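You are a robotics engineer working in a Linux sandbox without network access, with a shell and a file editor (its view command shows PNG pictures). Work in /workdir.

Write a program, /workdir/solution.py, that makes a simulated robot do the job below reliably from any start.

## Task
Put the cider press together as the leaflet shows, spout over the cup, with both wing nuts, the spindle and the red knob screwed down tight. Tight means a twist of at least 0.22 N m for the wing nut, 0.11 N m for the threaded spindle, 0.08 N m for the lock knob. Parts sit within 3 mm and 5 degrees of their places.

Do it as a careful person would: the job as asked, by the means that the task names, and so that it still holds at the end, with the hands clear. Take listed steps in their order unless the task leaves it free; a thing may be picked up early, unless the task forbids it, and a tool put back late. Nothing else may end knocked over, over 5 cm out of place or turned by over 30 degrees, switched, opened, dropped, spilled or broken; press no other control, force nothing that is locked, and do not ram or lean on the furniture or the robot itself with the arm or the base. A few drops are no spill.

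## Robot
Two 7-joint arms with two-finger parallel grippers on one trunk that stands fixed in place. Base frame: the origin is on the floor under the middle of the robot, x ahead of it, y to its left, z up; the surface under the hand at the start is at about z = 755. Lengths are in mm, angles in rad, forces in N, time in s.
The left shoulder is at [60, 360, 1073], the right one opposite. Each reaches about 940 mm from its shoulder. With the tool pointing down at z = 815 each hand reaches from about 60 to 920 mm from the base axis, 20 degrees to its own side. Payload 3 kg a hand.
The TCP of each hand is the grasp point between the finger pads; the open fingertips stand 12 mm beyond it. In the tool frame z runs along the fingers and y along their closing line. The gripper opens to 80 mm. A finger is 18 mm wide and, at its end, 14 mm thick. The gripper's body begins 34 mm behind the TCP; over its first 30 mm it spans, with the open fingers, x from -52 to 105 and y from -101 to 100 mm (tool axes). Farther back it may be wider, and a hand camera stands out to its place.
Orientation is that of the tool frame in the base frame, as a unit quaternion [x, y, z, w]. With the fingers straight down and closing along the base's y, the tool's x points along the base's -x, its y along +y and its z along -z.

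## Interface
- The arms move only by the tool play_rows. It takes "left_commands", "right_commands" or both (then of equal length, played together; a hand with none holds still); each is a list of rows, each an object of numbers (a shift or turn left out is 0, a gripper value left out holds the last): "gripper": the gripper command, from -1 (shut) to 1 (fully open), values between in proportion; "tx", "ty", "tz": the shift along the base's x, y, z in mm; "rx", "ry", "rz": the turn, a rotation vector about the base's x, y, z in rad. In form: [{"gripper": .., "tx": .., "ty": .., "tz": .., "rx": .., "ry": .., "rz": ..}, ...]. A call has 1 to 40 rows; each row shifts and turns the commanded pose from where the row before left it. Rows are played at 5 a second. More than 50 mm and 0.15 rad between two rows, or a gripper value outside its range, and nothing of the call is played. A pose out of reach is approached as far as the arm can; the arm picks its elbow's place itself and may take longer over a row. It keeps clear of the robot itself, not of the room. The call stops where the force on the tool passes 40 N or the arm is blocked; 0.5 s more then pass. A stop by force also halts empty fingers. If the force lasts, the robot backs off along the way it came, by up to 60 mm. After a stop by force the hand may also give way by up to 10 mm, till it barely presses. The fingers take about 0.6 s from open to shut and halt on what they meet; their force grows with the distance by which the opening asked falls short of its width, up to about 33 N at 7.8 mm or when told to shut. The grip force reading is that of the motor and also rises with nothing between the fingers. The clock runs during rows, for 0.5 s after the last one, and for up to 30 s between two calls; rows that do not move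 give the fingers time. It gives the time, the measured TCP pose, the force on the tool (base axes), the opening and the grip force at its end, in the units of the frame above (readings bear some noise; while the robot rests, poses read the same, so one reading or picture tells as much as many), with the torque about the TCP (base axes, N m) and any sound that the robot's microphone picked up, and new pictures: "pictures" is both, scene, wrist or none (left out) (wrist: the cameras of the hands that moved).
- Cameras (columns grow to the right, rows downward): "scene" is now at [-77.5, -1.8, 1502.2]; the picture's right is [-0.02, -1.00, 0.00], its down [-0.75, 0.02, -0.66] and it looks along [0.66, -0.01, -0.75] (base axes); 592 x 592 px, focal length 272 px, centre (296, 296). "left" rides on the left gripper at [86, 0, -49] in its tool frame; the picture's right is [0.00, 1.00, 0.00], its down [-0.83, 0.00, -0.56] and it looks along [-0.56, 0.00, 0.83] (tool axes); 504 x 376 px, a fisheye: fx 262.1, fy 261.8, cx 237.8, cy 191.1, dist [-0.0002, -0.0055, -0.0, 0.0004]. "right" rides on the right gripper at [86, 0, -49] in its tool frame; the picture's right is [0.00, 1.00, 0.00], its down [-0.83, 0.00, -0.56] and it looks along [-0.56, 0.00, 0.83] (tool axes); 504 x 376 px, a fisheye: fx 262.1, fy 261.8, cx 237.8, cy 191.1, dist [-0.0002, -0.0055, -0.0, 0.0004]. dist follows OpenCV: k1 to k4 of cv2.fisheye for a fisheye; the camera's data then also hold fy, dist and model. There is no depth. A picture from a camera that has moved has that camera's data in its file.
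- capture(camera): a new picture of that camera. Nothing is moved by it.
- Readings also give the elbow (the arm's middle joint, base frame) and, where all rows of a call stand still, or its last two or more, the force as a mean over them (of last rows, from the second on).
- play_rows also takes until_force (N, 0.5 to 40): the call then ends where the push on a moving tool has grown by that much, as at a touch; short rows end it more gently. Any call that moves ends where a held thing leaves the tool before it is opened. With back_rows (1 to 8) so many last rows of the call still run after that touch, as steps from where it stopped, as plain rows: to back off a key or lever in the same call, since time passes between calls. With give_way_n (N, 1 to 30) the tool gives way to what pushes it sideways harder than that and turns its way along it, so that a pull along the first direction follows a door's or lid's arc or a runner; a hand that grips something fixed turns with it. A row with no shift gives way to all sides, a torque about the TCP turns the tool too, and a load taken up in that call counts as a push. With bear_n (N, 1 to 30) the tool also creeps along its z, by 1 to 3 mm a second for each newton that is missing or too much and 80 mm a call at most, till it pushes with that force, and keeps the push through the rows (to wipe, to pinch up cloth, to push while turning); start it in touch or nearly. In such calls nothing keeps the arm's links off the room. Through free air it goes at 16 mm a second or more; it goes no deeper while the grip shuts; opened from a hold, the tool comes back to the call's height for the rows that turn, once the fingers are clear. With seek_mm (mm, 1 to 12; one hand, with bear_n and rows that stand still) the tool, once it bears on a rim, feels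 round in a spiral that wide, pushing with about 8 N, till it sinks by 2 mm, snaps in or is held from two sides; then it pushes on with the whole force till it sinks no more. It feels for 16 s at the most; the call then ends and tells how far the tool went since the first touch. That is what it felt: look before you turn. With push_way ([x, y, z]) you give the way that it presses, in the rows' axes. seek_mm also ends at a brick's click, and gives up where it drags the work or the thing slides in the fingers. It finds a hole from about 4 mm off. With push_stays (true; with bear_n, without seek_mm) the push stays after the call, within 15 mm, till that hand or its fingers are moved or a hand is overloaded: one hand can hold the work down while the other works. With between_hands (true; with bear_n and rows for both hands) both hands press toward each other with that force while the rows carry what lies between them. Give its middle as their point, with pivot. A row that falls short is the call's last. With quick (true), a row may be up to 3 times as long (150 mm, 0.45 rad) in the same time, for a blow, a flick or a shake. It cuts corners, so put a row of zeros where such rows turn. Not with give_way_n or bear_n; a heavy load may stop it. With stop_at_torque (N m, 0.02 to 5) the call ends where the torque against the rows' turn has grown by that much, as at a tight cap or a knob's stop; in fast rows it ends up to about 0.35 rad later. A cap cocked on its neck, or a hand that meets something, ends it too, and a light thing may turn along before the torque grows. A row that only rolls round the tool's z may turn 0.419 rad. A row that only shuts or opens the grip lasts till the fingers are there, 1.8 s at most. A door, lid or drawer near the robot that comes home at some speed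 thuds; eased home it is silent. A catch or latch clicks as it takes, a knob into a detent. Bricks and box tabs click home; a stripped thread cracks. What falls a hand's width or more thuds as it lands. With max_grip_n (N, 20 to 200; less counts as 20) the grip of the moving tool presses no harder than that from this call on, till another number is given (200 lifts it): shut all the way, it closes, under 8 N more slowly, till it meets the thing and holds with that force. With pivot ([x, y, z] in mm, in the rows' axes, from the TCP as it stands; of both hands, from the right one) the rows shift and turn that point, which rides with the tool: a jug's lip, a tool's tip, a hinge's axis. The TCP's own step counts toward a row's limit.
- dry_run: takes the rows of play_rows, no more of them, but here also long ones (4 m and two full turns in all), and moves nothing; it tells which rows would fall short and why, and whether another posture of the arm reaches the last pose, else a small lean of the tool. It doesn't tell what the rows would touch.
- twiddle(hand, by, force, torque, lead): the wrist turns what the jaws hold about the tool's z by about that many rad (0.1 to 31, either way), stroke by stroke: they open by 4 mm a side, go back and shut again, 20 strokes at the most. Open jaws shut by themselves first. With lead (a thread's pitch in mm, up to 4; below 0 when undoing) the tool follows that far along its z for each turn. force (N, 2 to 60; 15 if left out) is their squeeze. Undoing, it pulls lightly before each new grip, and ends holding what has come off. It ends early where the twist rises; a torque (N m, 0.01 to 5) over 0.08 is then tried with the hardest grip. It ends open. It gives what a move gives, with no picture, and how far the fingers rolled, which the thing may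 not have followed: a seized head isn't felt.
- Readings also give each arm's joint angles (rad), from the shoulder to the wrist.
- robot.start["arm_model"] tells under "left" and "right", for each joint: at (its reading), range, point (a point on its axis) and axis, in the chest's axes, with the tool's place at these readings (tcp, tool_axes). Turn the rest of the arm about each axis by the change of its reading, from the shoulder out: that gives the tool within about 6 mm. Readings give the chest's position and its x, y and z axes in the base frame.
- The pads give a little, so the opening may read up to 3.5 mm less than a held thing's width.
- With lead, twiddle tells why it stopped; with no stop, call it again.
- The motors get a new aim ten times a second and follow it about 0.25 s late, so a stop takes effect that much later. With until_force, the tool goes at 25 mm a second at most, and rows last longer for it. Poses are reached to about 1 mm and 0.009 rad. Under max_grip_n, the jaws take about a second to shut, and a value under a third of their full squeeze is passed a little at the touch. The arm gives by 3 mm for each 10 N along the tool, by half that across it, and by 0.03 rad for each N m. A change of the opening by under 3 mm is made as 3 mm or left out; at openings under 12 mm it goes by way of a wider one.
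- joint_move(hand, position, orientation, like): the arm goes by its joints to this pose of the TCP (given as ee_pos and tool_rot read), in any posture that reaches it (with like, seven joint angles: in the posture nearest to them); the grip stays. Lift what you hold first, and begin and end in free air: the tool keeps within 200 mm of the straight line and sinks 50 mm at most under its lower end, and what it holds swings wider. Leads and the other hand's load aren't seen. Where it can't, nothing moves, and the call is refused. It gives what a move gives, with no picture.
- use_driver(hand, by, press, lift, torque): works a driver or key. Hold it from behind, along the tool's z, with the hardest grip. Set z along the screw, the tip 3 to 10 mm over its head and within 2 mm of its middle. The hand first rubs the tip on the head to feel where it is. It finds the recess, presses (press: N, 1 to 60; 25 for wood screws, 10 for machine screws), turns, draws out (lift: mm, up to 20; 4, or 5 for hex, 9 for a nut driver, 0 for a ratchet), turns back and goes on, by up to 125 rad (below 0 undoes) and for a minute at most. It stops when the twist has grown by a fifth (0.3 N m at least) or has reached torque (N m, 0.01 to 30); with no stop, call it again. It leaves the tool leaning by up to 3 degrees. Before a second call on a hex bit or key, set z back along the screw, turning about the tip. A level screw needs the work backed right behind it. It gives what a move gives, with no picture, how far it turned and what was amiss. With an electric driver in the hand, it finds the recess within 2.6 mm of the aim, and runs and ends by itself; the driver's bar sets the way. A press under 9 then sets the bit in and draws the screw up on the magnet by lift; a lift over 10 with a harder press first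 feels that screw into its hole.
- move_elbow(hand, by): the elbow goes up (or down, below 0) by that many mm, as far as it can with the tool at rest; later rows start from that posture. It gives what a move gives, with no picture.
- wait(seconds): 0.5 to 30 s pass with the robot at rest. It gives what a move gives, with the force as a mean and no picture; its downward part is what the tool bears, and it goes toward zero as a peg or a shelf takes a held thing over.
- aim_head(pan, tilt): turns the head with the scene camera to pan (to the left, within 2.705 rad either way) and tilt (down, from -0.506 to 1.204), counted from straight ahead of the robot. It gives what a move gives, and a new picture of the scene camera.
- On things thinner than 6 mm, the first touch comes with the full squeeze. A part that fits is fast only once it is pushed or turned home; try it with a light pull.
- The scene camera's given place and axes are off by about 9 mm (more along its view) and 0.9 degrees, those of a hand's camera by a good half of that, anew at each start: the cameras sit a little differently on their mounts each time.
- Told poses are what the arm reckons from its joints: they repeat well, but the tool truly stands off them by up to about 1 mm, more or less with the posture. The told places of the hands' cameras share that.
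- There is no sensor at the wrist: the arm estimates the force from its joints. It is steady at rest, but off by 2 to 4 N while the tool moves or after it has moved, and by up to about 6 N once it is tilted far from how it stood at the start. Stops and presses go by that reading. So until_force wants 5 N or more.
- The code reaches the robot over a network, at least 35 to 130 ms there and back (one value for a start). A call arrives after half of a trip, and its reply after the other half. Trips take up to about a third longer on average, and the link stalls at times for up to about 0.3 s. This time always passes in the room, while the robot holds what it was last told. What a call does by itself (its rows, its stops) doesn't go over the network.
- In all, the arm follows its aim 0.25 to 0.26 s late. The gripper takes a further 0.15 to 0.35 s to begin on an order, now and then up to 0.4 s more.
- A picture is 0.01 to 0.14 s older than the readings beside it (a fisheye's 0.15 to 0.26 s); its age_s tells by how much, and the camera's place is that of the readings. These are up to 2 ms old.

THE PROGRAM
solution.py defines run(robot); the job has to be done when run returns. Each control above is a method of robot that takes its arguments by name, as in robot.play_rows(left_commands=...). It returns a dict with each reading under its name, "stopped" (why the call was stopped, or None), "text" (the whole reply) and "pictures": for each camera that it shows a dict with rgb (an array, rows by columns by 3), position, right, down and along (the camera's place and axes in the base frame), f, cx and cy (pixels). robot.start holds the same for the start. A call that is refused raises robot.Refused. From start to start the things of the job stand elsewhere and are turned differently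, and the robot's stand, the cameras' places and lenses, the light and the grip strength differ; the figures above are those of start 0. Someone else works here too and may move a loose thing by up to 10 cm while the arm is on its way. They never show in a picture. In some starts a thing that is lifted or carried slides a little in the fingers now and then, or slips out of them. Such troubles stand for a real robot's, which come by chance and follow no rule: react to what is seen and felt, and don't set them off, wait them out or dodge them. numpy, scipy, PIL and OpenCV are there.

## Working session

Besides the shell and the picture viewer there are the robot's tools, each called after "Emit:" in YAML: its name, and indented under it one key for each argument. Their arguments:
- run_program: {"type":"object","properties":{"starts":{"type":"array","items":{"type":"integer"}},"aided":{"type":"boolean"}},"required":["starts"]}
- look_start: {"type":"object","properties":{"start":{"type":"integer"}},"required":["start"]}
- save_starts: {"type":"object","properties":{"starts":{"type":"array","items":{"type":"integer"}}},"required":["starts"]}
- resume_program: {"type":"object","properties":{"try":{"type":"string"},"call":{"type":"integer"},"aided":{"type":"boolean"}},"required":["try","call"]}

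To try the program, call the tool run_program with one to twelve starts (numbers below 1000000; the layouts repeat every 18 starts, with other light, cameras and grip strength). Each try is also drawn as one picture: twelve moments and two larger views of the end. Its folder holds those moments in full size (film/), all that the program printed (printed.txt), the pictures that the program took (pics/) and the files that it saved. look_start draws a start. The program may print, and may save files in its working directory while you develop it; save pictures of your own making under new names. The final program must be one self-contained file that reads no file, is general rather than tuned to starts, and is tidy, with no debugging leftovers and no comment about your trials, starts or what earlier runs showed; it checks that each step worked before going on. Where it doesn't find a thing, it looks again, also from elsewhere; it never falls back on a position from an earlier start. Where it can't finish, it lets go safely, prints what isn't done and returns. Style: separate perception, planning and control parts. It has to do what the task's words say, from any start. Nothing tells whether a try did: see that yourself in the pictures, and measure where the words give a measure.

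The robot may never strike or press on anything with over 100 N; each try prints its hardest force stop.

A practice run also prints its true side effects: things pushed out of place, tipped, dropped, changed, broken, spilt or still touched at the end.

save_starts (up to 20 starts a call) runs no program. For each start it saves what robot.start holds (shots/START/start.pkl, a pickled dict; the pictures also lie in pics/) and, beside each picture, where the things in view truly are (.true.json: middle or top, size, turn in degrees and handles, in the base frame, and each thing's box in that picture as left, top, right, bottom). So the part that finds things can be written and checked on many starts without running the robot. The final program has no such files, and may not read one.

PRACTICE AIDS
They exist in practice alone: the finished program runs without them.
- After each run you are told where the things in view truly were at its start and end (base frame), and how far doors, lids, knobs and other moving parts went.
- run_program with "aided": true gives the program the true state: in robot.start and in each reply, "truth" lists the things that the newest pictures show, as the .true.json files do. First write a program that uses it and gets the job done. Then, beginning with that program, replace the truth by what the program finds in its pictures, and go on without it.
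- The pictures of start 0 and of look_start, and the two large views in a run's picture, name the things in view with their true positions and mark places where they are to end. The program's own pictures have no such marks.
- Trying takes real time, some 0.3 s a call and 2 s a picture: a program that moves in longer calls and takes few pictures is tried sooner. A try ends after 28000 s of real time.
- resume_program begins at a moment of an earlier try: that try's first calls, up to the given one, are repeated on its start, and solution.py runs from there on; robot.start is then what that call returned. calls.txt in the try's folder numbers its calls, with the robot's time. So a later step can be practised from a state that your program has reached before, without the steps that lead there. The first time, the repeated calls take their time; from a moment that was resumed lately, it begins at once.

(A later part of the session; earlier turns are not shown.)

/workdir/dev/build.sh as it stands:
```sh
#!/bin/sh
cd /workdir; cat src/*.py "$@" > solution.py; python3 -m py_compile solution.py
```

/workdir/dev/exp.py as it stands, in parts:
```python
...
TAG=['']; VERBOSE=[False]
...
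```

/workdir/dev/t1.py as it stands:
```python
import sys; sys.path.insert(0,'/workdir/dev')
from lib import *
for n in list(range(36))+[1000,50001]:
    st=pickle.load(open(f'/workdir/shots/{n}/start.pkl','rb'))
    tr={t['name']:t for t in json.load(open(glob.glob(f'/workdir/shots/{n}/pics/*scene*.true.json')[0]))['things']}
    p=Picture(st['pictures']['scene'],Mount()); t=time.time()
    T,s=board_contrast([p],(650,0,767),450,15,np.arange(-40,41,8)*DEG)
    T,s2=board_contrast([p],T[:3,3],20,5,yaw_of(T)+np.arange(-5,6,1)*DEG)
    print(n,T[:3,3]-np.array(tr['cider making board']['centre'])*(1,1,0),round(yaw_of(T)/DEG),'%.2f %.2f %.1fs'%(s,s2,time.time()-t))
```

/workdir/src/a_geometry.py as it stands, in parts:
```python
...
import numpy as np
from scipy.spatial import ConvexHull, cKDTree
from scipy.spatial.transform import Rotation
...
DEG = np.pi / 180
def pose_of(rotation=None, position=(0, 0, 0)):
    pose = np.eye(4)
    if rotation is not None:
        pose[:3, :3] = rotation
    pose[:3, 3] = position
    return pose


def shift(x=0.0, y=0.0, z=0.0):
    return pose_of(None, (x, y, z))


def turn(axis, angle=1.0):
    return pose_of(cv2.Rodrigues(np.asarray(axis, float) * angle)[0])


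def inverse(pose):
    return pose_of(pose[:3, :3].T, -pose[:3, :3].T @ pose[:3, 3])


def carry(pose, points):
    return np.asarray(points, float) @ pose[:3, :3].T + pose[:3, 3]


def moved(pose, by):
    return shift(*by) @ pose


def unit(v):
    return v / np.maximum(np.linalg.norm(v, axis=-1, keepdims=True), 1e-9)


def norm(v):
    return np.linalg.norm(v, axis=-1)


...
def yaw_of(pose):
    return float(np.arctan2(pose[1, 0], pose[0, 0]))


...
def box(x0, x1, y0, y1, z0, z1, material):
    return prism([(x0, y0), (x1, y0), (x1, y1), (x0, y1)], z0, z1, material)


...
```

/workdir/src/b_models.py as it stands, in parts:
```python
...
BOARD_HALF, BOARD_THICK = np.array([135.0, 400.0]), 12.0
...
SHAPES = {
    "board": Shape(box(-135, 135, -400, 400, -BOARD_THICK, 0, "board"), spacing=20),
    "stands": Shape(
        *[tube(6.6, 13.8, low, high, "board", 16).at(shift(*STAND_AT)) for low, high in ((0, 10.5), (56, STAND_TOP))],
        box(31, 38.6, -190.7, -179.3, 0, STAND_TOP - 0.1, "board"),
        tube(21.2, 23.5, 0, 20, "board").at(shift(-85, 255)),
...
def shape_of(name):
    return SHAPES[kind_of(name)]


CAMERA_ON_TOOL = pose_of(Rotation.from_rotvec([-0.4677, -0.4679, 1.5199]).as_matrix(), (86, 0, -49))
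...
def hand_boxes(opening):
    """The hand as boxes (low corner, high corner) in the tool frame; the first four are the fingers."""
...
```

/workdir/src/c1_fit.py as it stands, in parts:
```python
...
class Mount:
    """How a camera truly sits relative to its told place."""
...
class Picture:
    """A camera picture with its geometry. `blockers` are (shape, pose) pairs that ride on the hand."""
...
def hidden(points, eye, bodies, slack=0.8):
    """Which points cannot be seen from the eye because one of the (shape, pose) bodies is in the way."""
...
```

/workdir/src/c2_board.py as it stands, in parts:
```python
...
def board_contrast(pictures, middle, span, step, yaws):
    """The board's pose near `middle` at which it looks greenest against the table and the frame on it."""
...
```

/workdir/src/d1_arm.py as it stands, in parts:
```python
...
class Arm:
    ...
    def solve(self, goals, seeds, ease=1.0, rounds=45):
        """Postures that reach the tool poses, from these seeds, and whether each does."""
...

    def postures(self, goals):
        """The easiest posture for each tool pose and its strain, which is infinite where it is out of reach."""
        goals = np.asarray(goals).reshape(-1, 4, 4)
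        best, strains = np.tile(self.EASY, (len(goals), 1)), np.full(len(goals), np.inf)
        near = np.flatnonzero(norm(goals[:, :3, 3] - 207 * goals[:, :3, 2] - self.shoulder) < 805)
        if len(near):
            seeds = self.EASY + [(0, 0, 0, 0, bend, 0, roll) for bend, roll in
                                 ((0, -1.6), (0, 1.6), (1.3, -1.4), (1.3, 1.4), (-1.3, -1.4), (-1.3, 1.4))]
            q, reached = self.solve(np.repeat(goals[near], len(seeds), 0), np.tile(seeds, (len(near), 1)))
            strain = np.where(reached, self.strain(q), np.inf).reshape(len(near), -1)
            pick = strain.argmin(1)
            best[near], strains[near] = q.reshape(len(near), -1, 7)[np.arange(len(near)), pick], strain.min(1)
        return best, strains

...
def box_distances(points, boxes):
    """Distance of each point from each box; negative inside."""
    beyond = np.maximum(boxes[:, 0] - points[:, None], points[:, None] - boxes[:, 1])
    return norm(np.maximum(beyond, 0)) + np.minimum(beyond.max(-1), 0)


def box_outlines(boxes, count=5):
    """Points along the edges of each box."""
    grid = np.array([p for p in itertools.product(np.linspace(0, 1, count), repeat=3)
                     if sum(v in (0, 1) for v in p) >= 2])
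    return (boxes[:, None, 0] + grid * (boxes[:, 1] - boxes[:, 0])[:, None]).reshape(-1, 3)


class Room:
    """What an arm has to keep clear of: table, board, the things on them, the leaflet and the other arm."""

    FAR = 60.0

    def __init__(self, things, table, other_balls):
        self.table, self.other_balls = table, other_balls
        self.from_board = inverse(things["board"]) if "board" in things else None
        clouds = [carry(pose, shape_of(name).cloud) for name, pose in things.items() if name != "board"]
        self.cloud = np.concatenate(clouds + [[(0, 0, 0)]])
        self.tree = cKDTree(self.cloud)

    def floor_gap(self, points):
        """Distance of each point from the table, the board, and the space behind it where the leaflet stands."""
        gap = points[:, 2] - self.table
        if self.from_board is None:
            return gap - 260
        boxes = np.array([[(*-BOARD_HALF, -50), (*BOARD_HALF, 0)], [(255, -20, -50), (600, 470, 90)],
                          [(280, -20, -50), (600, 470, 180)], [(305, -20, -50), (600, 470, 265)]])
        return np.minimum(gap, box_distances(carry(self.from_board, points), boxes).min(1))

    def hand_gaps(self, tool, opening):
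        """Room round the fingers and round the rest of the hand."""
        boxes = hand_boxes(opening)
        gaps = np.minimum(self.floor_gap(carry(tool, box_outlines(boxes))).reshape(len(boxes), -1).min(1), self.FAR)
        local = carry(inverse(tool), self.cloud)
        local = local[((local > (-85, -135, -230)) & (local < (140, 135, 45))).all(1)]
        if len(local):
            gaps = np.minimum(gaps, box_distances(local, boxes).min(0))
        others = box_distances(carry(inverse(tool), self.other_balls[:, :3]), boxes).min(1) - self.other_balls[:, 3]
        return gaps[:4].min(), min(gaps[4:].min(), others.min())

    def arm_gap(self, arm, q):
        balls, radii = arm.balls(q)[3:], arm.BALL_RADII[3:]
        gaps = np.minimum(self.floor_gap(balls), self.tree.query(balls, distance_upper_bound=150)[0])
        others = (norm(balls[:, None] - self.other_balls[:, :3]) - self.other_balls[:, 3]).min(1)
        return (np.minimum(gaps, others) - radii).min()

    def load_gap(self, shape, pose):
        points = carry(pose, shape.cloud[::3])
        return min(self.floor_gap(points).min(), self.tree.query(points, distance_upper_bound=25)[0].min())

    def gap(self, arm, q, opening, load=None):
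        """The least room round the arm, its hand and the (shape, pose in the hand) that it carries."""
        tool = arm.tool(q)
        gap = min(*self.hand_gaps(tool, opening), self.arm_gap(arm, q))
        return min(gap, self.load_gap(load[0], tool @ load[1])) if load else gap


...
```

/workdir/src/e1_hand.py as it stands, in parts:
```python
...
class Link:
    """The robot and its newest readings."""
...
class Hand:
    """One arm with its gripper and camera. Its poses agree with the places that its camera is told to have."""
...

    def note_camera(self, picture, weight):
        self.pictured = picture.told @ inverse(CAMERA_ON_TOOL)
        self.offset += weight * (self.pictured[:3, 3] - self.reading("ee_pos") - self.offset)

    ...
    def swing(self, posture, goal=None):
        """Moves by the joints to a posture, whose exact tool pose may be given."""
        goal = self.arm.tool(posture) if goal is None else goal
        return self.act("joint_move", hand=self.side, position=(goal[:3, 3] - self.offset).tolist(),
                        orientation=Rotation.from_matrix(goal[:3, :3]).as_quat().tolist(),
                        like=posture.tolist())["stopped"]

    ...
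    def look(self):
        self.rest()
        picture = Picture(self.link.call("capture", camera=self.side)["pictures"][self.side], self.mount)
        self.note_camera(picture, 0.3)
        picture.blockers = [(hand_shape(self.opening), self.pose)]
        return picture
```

```bash
cd /workdir; cat >> dev/lib.py <<'E'
FRAMES=[(418,-20),(668,-120),(768,-20),(718,30),(718,-120),(768,30),(718,-120),(668,-20),(668,-70),(768,-20),(768,80),(618,-20),(718,30),(718,30),(668,-70),(668,-20),(718,-20),(618,80)]
E
sed -i "s/np.array(tr\['cider making board'\]\['centre'\])\*(1,1,0)/(FRAMES[n%18][0]-3,FRAMES[n%18][1],0)/" dev/t1.py; python3 dev/t1.py | awk '{printf "%s | ", $0} NR%2==0{print ""}'
```

```text
0 [ -5.   5. 767.] 1 0.39 0.33 0.3s | 1 [ 15. -35. 767.] 0 0.38 0.30 0.3s | 
2 [  0.  20. 767.] -1 0.41 0.29 0.2s | 3 [ -5. -20. 767.] 2 0.42 0.29 0.2s | 
4 [  5.   5. 767.] 0 0.39 0.30 0.2s | 5 [-20.  -5. 767.] 1 0.40 0.30 0.2s | 
6 [-15.  30. 767.] 0 0.42 0.31 0.2s | 7 [ -5.  10. 767.] 0 0.37 0.31 0.3s | 
8 [  0.   0. 767.] 2 0.41 0.33 0.3s | 9 [ 15.  -5. 767.] 0 0.42 0.33 0.2s | 
10 [ 35. -10. 767.] 0 0.36 0.28 0.3s | 11 [-10.  20. 767.] 1 0.39 0.30 0.3s | 
12 [ -5.   5. 767.] -1 0.31 0.26 0.3s | 13 [ 10.   0. 767.] 1 0.36 0.28 0.3s | 
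14 [ -5. -15. 767.] 2 0.40 0.27 0.3s | 15 [  0.   5. 767.] 0 0.36 0.29 0.3s | 
16 [-15.  -5. 767.] 1 0.40 0.29 0.3s | 17 [-10.  -5. 767.] 0 0.38 0.33 0.3s | 
18 [ 20.  10. 767.] 0 0.44 0.35 0.3s | 19 [  0.  20. 767.] -1 0.40 0.30 0.2s | 
20 [-15.  10. 767.] 1 0.40 0.32 0.2s | 21 [ -5.  -5. 767.] 0 0.40 0.31 0.2s | 
22 [-40. -10. 767.] 1 0.40 0.28 0.3s | 23 [ 10. -20. 767.] -1 0.40 0.32 0.3s | 
24 [-40.  -5. 767.] 0 0.42 0.28 0.3s | 25 [  5.  20. 767.] 1 0.41 0.30 0.3s | 
26 [-15.  15. 767.] 0 0.41 0.31 0.3s | 27 [-10.   0. 767.] 1 0.40 0.33 0.3s | 
28 [-15. -10. 767.] 0 0.39 0.28 0.3s | 29 [  0.   5. 767.] 0 0.37 0.28 0.3s | 
30 [  5.   0. 767.] 0 0.39 0.29 0.3s | 31 [ 10.  20. 767.] 1 0.41 0.32 0.2s | 
32 [ 10.  10. 767.] 1 0.39 0.28 0.2s | 33 [-20.  15. 767.] 0 0.38 0.27 0.3s | 
34 [ -5.  10. 767.] 0 0.40 0.32 0.2s | 35 [ 10.  10. 767.] 0 0.41 0.32 0.3s | 
1000 [  0.  20. 767.] 1 0.37 0.25 0.3s | 50001 [ -5.  15. 767.] 1 0.40 0.31 0.3s | 
```

```bash
cd /workdir; python3 - <<'E'
p='/workdir/src/d1_arm.py'; s=open(p).read()
i=s.index('class Room:')
s=s[:i]+'''class Room:
    """What an arm has to keep clear of: table, board, the things on them, the leaflet and the robot itself."""

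    FAR = 60.0
    LEAFLET = np.array([[(255, -20, -50), (600, 470, 90)], [(280, -20, -50), (600, 470, 180)],
                        [(305, -20, -50), (600, 470, 265)]], float)

    def __init__(self, arm, things, other_balls, unseen=0.0):
        """`unseen` is the height over the table up to which there may be things that are not listed."""
        self.arm, self.other_balls = arm, other_balls
        self.floor = things["board"][2, 3] - BOARD_THICK + unseen
        self.from_board = inverse(things["board"])
        self.blocks = np.r_[[[(*-BOARD_HALF, -50), (*BOARD_HALF, 0)]], self.LEAFLET]
        clouds = [carry(pose, shape_of(name).cloud) for name, pose in things.items() if name != "board"]
        self.cloud = np.concatenate(clouds + [[(0, 0, 0)]])
        self.tree = cKDTree(self.cloud)
        self.own_balls = np.array([[*(arm.shoulder - drop * Z), 95] for drop in (0, 100, 200, 290)])

    def floor_gap(self, points):
        """Distance of each point from the table, the board, and the space behind it where the leaflet stands."""
        return np.minimum(points[:, 2] - self.floor, box_distances(carry(self.from_board, points), self.blocks).min(1))

    def hand_gaps(self, tool, opening):
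        """Room round the fingers and round the rest of the hand."""
        boxes = hand_boxes(opening)
        gaps = np.minimum(self.floor_gap(carry(tool, box_outlines(boxes))).reshape(len(boxes), -1).min(1), self.FAR)
        local = carry(inverse(tool), self.cloud)
        local = local[((local > (-85, -135, -230)) & (local < (140, 135, 45))).all(1)]
        if len(local):
            gaps = np.minimum(gaps, box_distances(local, boxes).min(0))
        balls = np.r_[self.other_balls, self.own_balls]
        others = box_distances(carry(inverse(tool), balls[:, :3]), boxes).min(1) - balls[:, 3]
        return gaps[:4].min(), min(gaps[4:].min(), others.min())

    def arm_gap(self, q):
        balls, radii = self.arm.balls(q)[3:], self.arm.BALL_RADII[3:]
        gaps = np.minimum(self.floor_gap(balls), self.tree.query(balls, distance_upper_bound=150)[0])
        others = (norm(balls[:, None] - self.other_balls[:, :3]) - self.other_balls[:, 3]).min(1)
        return (np.minimum(gaps, others) - radii).min()

    def load_gap(self, shape, pose):
        points = carry(pose, shape.cloud[::3])
        return min(self.floor_gap(points).min(), self.tree.query(points, distance_upper_bound=40)[0].min())

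    def gap(self, q, opening, load=None):
        """The least room round the arm, its hand and the (shape, pose in the hand) that it carries."""
        tool = self.arm.tool(q)
        gap = min(*self.hand_gaps(tool, opening), self.arm_gap(q))
        return min(gap, self.load_gap(load[0], tool @ load[1])) if load else gap


def plan_path(room, first, last, opening, load=None, clearance=22.0):
    """Postures to pass on the way from one to another, with straight joint moves between them; or None."""
    arm = room.arm
    ends = np.array([first, last])
    end_tools, end_gaps = arm.tool(ends), np.array([room.gap(q, opening, load) for q in ends])

    def clear(a, b):
        count = int(abs(b - a).max() / 0.04 + norm(arm.tool(a)[:3, 3] - arm.tool(b)[:3, 3]) / 25) + 2
        steps = a + np.random.default_rng(0).permutation(np.linspace(0, 1, count + 1))[:, None] * (b - a)
        places = arm.tool(steps)[:, :3, 3]
        if places[:, 2].min() < arm.tool(np.array([a, b]))[:, 2, 3].min() - 40:
            return False
        away = norm(places[:, None] - end_tools[:, :3, 3])
        needed = np.minimum((end_gaps - 1.5 + 0.12 * away).min(1), clearance)
        return all(room.gap(q, opening, load) >= need for q, need in zip(steps, needed))

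    if clear(first, last):
        return [last]
    nodes = np.r_[ends, detours(room, ends)]
    costs = arm.effort(nodes[:, None], nodes) + 1.0
    costs[0, 1] = np.inf
    checked = set()
    for _ in range(120):
        before = dijkstra(costs, indices=0, return_predecessors=True)[1]
        if before[1] < 0:
            return None
        chain = [1]
        while chain[0]:
            chain.insert(0, before[chain[0]])
        for a, b in zip(chain, chain[1:]):
            if (a, b) not in checked and not clear(nodes[a], nodes[b]):
                costs[a, b] = np.inf
                if b > 1 and room.gap(nodes[b], opening, load) < end_gaps.min():
                    costs[:, b] = np.inf
                break
            checked.add((a, b))
        else:
            return list(nodes[chain[1:]])
    return None


def detours(room, ends):
    """Postures above and behind the two ends of a path and its middle."""
    arm = room.arm
    seeds, goals = [], []
    for q in (*ends, ends.mean(0)):
        tool = arm.tool(q)
        inward = unit((arm.shoulder - tool[:3, 3]) * (1, 1, 0))
        heights = room.floor + np.array([110, 200, 290, 360, 440])
        for rise in heights[heights > tool[2, 3] + 25][:4] - tool[2, 3]:
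            goals += [moved(tool, rise * Z + back * inward) for back in (0, 90)]
        goals.append(moved(tool, -100 * tool[:3, 2]))
        seeds += [q] * (len(goals) - len(seeds))
    found, reached = arm.solve(np.array(goals), seeds, ease=0, rounds=15)
    upright = [np.r_[q[0], -0.3, 0, 1.9, 0, 1.6, q[6]] for q in ends]
    return np.r_[found[reached], upright]


DOWN = pose_of(np.diag([-1.0, 1.0, -1.0]))


def plan_view(room, posture, target, distance, opening, earlier=(), bodies=(), load=None):
    """A posture whose camera looks at the target points from another side than the earlier eyes did; or None."""
    middle = target.mean(0)
    tools = []
    for azimuth, lean, stretch in itertools.product(np.arange(12) * 30 * DEG, (-22 * DEG, 0), (1, 1.3)):
        tool = turn(Z, azimuth) @ turn(Y, -lean) @ DOWN
        camera = tool @ CAMERA_ON_TOOL
        tools.append((moved(tool, middle - stretch * distance * camera[:3, 2] - camera[:3, 3]), stretch))
    tools, stretches = map(np.array, zip(*tools))
    postures, strains = room.arm.postures(tools, posture)
    eyes = (tools @ CAMERA_ON_TOOL)[:, :3, 3]
    costs = strains + 5 * (stretches - 1)
    for eye in earlier:
        apart = np.arccos(np.clip(unit(eyes - middle) @ unit(eye - middle), -1, 1))
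        costs += 12 * np.maximum(1 - apart / (38 * DEG), 0)
    options = [k for k in np.argsort(costs) if np.isfinite(costs[k])]
    options = list(itertools.islice((k for k in options if room.gap(postures[k], opening, load) > 20), 10))
    options.sort(key=lambda k: costs[k] + 15 * hidden(target, eyes[k], bodies).mean())
    return postures[options[0]] if options else None
'''
s=s.replace('''    def postures(self, goals):
        """The easiest posture for each tool pose and its strain, which is infinite where it is out of reach."""
''','''    def effort(self, first, last):
        """About how many seconds a move between postures takes."""
        way = norm(self.tool(first)[..., :3, 3] - self.tool(last)[..., :3, 3])
        return way / 200 + norm((last - first) * (1, 1, 1, 1, 1, 1, 0.6))

    def postures(self, goals, now=None):
        """The easiest posture for each tool pose and its cost, which is infinite where it is out of reach."""
''')
s=s.replace('''            strain = np.where(reached, self.strain(q), np.inf).reshape(len(near), -1)
''','''            strain = self.strain(q) + (0 if now is None else 0.4 * self.effort(now, q))
            strain = np.where(reached, strain, np.inf).reshape(len(near), -1)
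''')
s=s.replace('''def box_outlines(boxes, count=5):
    """Points along the edges of each box."""
    grid = np.array([p for p in itertools.product(np.linspace(0, 1, count), repeat=3)
                     if sum(v in (0, 1) for v in p) >= 2])
    return (boxes[:, None, 0] + grid * (boxes[:, 1] - boxes[:, 0])[:, None]).reshape(-1, 3)
''','''UNIT_OUTLINE = np.array([p for p in itertools.product(np.linspace(0, 1, 4), repeat=3)
                         if sum(v in (0, 1) for v in p) >= 2])


def box_outlines(boxes):
    """Points along the edges of each box."""
    return (boxes[:, None, 0] + UNIT_OUTLINE * (boxes[:, 1] - boxes[:, 0])[:, None]).reshape(-1, 3)
''')
open(p,'w').write(s)
p='/workdir/src/a_geometry.py'; s=open(p).read()
s=s.replace("from scipy.spatial import","from scipy.sparse.csgraph import dijkstra\nfrom scipy.spatial import")
open(p,'w').write(s)
p='/workdir/src/e1_hand.py'; s=open(p).read()
s=s.replace('''    def note_camera(self''','''    def balls(self):
        """Balls (middle, radius) that cover the arm and the hand."""
        hand = carry(self.pose, [(0, -60, -70), (0, 60, -70), (50, 0, -50), (0, 0, -30)])
        return np.r_[np.c_[self.arm.balls(self.posture), self.arm.BALL_RADII], np.c_[hand, np.full(4, 75.0)]]

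    def note_camera(self''',1)
open(p,'w').write(s)
E
cat > dev/s1.py <<'E'
def run(robot):
    t0=time.time()
    link=Link(robot); H={h:Hand(link,h) for h in('left','right')}
    p=Picture(robot.start['pictures']['scene'],Mount())
    B,s=board_contrast([p],(650,0,767),450,15,np.arange(-40,41,8)*DEG)
    B,s=board_contrast([p],B[:3,3],20,5,yaw_of(B)+np.arange(-5,6,1)*DEG)
    things={'board':B}
    def room(h,unseen): return Room(h.arm,things,H['left' if h.side=='right' else 'right'].balls(),unseen)
    def go(h,q,unseen):
        path=plan_path(room(h,unseen),h.posture,q,h.opening)
        if path is None: print('no path'); return False
        try:
            for w in path: h.swing(w)
        except Setback as e: print(e,h.posture,w); return False
        return True
    def park(h,unseen):
        s=1 if h.side=='left' else -1
        go(h,h.arm.postures(shift(380,520*s,1130)@DOWN,h.posture)[0][0],unseen)
    truth={}
    for side,s in(('right',-1),('left',1)):
        h=H[side]; eyes=[]
        if side=='right': park(H['left'],245)
        for y in (200,200,200,0):
            q=plan_view(room(h,245),h.posture,carry(B,[(-20,s*y,0)]),370,80,eyes if y else eyes[-1:])
            if q is None: print('no view'); continue
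            if go(h,q,245):
                TAG[0]='survey'; eyes.append(h.look().eye); print(side,eyes[-1]-B[:3,3],h.posture,link.readings['time_s'])
                for t in link.readings.get('truth') or []: truth[(t['name'],round(t['centre'][1]/15))]=t
        if side=='right': park(h,245)
    F=[t for t in truth.values() if 'frame' in t['name']][0]
    things['frame']=shift(F['centre'][0]+32.5,F['centre'][1],767)
    for t in truth.values():
        if 'cage' in t['name']: things['cage']=shift(*t['centre'][:2],t['foot_top_z'][0])
    for side,s in(('left',1),('right',-1)):
        h=H[side]
        for t in sorted(truth.values(),key=lambda t:t['centre'][1]):
            if not any(n in t['name'] for n in('strainer','disc','nut','spindle','knob')) or (t['centre'][1]-B[1,3])*s<0: continue
            eyes=[]
            for k in range(2):
                q=plan_view(room(h,70),h.posture,np.array([t['centre']]),190,80,eyes,[(SHAPES['frame'],things['frame'])])
                if q is None: print('no view',t['name']); continue
                if go(h,q,70): TAG[0]=t['name']; eyes.append(h.look().eye)
        if side=='left': park(h,70)
    print('real',time.time()-t0,'sim',link.readings['time_s'],'cpu',time.process_time(),time.strftime('%X'))
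E
sh dev/build.sh dev/exp.py dev/s1.py
```

```text
(no output)
```

Emit:
run_program:
  starts: [0,10,14]
  aided: true

```text
start 0: the program ran to its end; ended at 94 s after 59 calls; force stops 0; side effects: none; picture: runs/022_start0/film.png
truly, at the start (base frame, mm): enamel juice cup middle [330.0, 145.0, 787.0], turned -90.0 degrees; cup strainer middle [330.0, 235.0, 783.0], turned -90.0 degrees; spouted pan middle [462.0, 190.0, 786.0], turned -90.0 degrees; slatted cage middle [489.0, 345.0, 804.0], turned -167.0 degrees; pressing disc middle [325.0, 338.0, 786.0], turned -95.0 degrees; cross beam middle [520.0, -290.0, 790.0], turned -90.0 degrees; hand wheel middle [420.0, -335.0, 785.0], turned -90.0 degrees; wing nut middle [252.0, -156.0, 763.0], turned -155.0 degrees; wing nut middle [574.0, -369.0, 763.0], turned -176.0 degrees; threaded spindle middle [252.0, -341.0, 766.0], turned -165.0 degrees; lock knob middle [392.0, -192.0, 782.0], turned -88.0 degrees; leaflet middle [770.0, 205.0, 888.0], turned -89.0 degrees; press frame middle [418.0, -20.0, 877.0], turned -90.0 degrees; cider making board middle [415.0, -20.0, 793.0], turned -90.0 degrees
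truly, at the end (base frame, mm): enamel juice cup middle [330.0, 145.0, 787.0], turned -90.0 degrees; cup strainer middle [330.0, 235.0, 783.0], turned -90.0 degrees; spouted pan middle [462.0, 190.0, 786.0], turned -90.0 degrees; slatted cage middle [489.0, 345.0, 804.0], turned -167.0 degrees; pressing disc middle [325.0, 338.0, 786.0], turned -95.0 degrees; cross beam middle [520.0, -290.0, 790.0], turned -90.0 degrees; hand wheel middle [420.0, -335.0, 785.0], turned -90.0 degrees; wing nut middle [252.0, -156.0, 763.0], turned -155.0 degrees; wing nut middle [574.0, -369.0, 763.0], turned -176.0 degrees; threaded spindle middle [252.0, -341.0, 766.0], turned -165.0 degrees; lock knob middle [392.0, -192.0, 782.0], turned -88.0 degrees; cider making board middle [415.0, -20.0, 793.0], turned -90.0 degrees; press frame middle [418.0, -20.0, 877.0], turned -90.0 degrees
right [ -84.9 -240.   361.4] [ 0.3  -0.36  0.12  2.45 -0.01  1.42 -0.12] 5.5
right [ 217.8 -336.4  397. ] [ 0.19 -0.18 -0.08  2.16 -0.02  1.17 -2.5 ] 10.8
right [118.6  33.7 397.1] [ 1.04 -0.11 -0.41  2.07 -0.05  1.18 -3.53] 14.4
right [ -20. -271.  398.] [ 0.37 -0.6   0.07  2.53  0.04  1.22 -1.16] 19.6
left [-62.7 266.8 360.9] [ 0.4  -0.35  0.15  2.46 -0.14  1.37 -0.46] 25.5
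left [246.2 199.  398.2] [ 0.31 -0.05  0.02  2.02 -0.    1.18 -2.81] 30.9
left [-159.6  -34.4  397.5] [-0.04 -0.72  0.82  2.39  0.53  1.32  1.55] 38.9
left [-20.7 270.4 398.1] [ 0.39 -0.55  0.11  2.49  0.06  1.2  -1.1 ] 44.6
no view threaded spindle
no view threaded spindle
real 102.44282603263855 sim 93.7 cpu 2.863241606 20:01:42

start 10: the program ran to its end; ended at 87 s after 64 calls; force stops 0; side effects: none; picture: runs/022_start10/film.png
truly, at the start (base frame, mm): enamel juice cup middle [654.0, 251.0, 787.0], turned -152.0 degrees; cup strainer middle [680.0, 335.0, 783.0], turned -90.0 degrees; spouted pan middle [812.0, 290.0, 786.0], turned -90.0 degrees; slatted cage middle [857.0, 433.0, 804.0], turned -57.0 degrees; pressing disc middle [658.0, 497.0, 782.0], turned -59.0 degrees; cross beam middle [870.0, -190.0, 790.0], turned -90.0 degrees; hand wheel middle [770.0, -235.0, 785.0], turned -90.0 degrees; wing nut middle [680.0, -40.0, 778.0], turned -90.0 degrees; wing nut middle [597.0, -36.0, 763.0], turned 173.0 degrees; threaded spindle middle [626.0, -113.0, 772.0], turned 160.0 degrees; lock knob middle [604.0, -181.0, 770.0], turned 28.0 degrees; press frame middle [768.0, 80.0, 877.0], turned -90.0 degrees; cider making board middle [765.0, 80.0, 793.0], turned -90.0 degrees
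truly, at the end (base frame, mm): enamel juice cup middle [654.0, 251.0, 787.0], turned -152.0 degrees; cup strainer middle [680.0, 335.0, 783.0], turned -90.0 degrees; spouted pan middle [812.0, 290.0, 786.0], turned -90.0 degrees; slatted cage middle [857.0, 433.0, 804.0], turned -57.0 degrees; pressing disc middle [658.0, 497.0, 782.0], turned -59.0 degrees; cross beam middle [870.0, -190.0, 790.0], turned -90.0 degrees; hand wheel middle [770.0, -235.0, 785.0], turned -90.0 degrees; wing nut middle [680.0, -40.0, 778.0], turned -90.0 degrees; wing nut middle [597.0, -36.0, 763.0], turned 173.0 degrees; threaded spindle middle [626.0, -113.0, 772.0], turned 160.0 degrees; lock knob middle [604.0, -181.0, 770.0], turned 28.0 degrees; cider making board middle [765.0, 80.0, 793.0], turned -90.0 degrees; press frame middle [768.0, 80.0, 877.0], turned -90.0 degrees
right [  18.7 -267.4  361.6] [ 0.39  0.69 -0.02  1.15 -0.39  1.26 -1.61] 6.4
right [-290.7 -200.   397.1] [ 0.41  0.07  0.    1.86 -0.    1.2   0.41] 11.1
right [-155.2   34.3  397.7] [ 0.64  0.68 -0.14  0.96  0.09  1.5   1.57] 14.5
right [-154.6 -233.9  398.2] [ 0.35  0.42  0.07  1.38 -0.03  1.35 -0.62] 19.4
left [ 19.  267.9 361.8] [ 0.21  0.53 -0.04  1.42 -0.39  1.09 -1.75] 26.1
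left [-290.9  199.6  397.4] [ 0.22 -0.05 -0.05  2.01  0.    1.18  0.17] 30.7
left [-156.   -34.7  397.4] [ 0.43  0.38 -0.07  1.43  0.02  1.33  1.41] 34.3
left [-19.8 270.4 397.2] [ 0.1   0.61  0.07  1.07 -0.04  1.46 -1.41] 40.1
real 99.37117981910706 sim 86.7 cpu 2.506503638 20:01:39

start 14: the program ran to its end; ended at 90 s after 69 calls; force stops 0; side effects: none; picture: runs/022_start14/film.png
truly, at the start (base frame, mm): enamel juice cup middle [580.0, 95.0, 787.0], turned -90.0 degrees; cup strainer middle [508.0, 179.0, 769.0], turned 131.0 degrees; spouted pan middle [712.0, 140.0, 786.0], turned -90.0 degrees; slatted cage middle [720.0, 265.0, 804.0], turned -90.0 degrees; pressing disc middle [546.0, 321.0, 786.0], turned -134.0 degrees; cross beam middle [770.0, -340.0, 790.0], turned -90.0 degrees; hand wheel middle [670.0, -385.0, 785.0], turned -90.0 degrees; wing nut middle [537.0, -263.0, 774.0], turned 37.0 degrees; wing nut middle [599.0, -234.0, 775.0], turned 114.0 degrees; threaded spindle middle [717.0, -235.0, 781.0], turned -142.0 degrees; lock knob middle [511.0, -400.0, 770.0], turned -92.0 degrees; press frame middle [668.0, -70.0, 877.0], turned -90.0 degrees; cider making board middle [665.0, -70.0, 793.0], turned -90.0 degrees
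truly, at the end (base frame, mm): enamel juice cup middle [580.0, 95.0, 787.0], turned -90.0 degrees; cup strainer middle [508.0, 179.0, 769.0], turned 131.0 degrees; spouted pan middle [712.0, 140.0, 786.0], turned -90.0 degrees; slatted cage middle [720.0, 265.0, 804.0], turned -90.0 degrees; pressing disc middle [546.0, 321.0, 786.0], turned -134.0 degrees; cross beam middle [770.0, -340.0, 790.0], turned -90.0 degrees; hand wheel middle [670.0, -385.0, 785.0], turned -90.0 degrees; wing nut middle [537.0, -263.0, 774.0], turned 37.0 degrees; wing nut middle [599.0, -234.0, 775.0], turned 114.0 degrees; threaded spindle middle [717.0, -235.0, 781.0], turned -142.0 degrees; lock knob middle [511.0, -400.0, 770.0], turned -92.0 degrees; press frame middle [668.0, -70.0, 877.0], turned -90.0 degrees; cider making board middle [665.0, -70.0, 793.0], turned -90.0 degrees
right [ -91.1 -200.4  362.2] [ 0.12  0.34 -0.01  1.61  0.04  1.57  0.1 ] 4.9
right [ 121.8 -434.3  398.1] [-0.15  0.42  0.04  1.38 -0.01  1.34 -2.21] 9.9
right [122.9  33.5 397.2] [-0.32  0.89  1.2   1.1  -0.81  1.62 -3.52] 14.6
right [ -19.9 -271.3  397.9] [ 0.1   0.09  0.06  1.84 -0.01  1.21 -1.41] 20.1
left [-26.6 277.3 361.8] [ 0.41  0.33  0.07  1.66 -0.37  1.35 -0.96] 25.7
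left [-261.1   64.   397.9] [ 0.56 -0.07  0.12  2.04  0.01  1.18  1.2 ] 30.5
left [-27.3 -71.4 397.7] [ 1.28  0.83 -1.12  1.12  0.72  1.58  1.9 ] 35.3
left [-254.1  134.8  397.2] [ 0.65 -0.03  0.04  1.98  0.    1.18  0.17] 40.3
real 103.27551031112671 sim 90.3 cpu 2.863894268 20:01:41
```

```bash
cd /workdir; sed -i "s/; print(side,eyes\[-1\]-B\[:3,3\],h.posture,link.readings\['time_s'\])//" dev/s1.py; sh dev/build.sh dev/exp.py dev/s1.py
```

```text
(no output)
```

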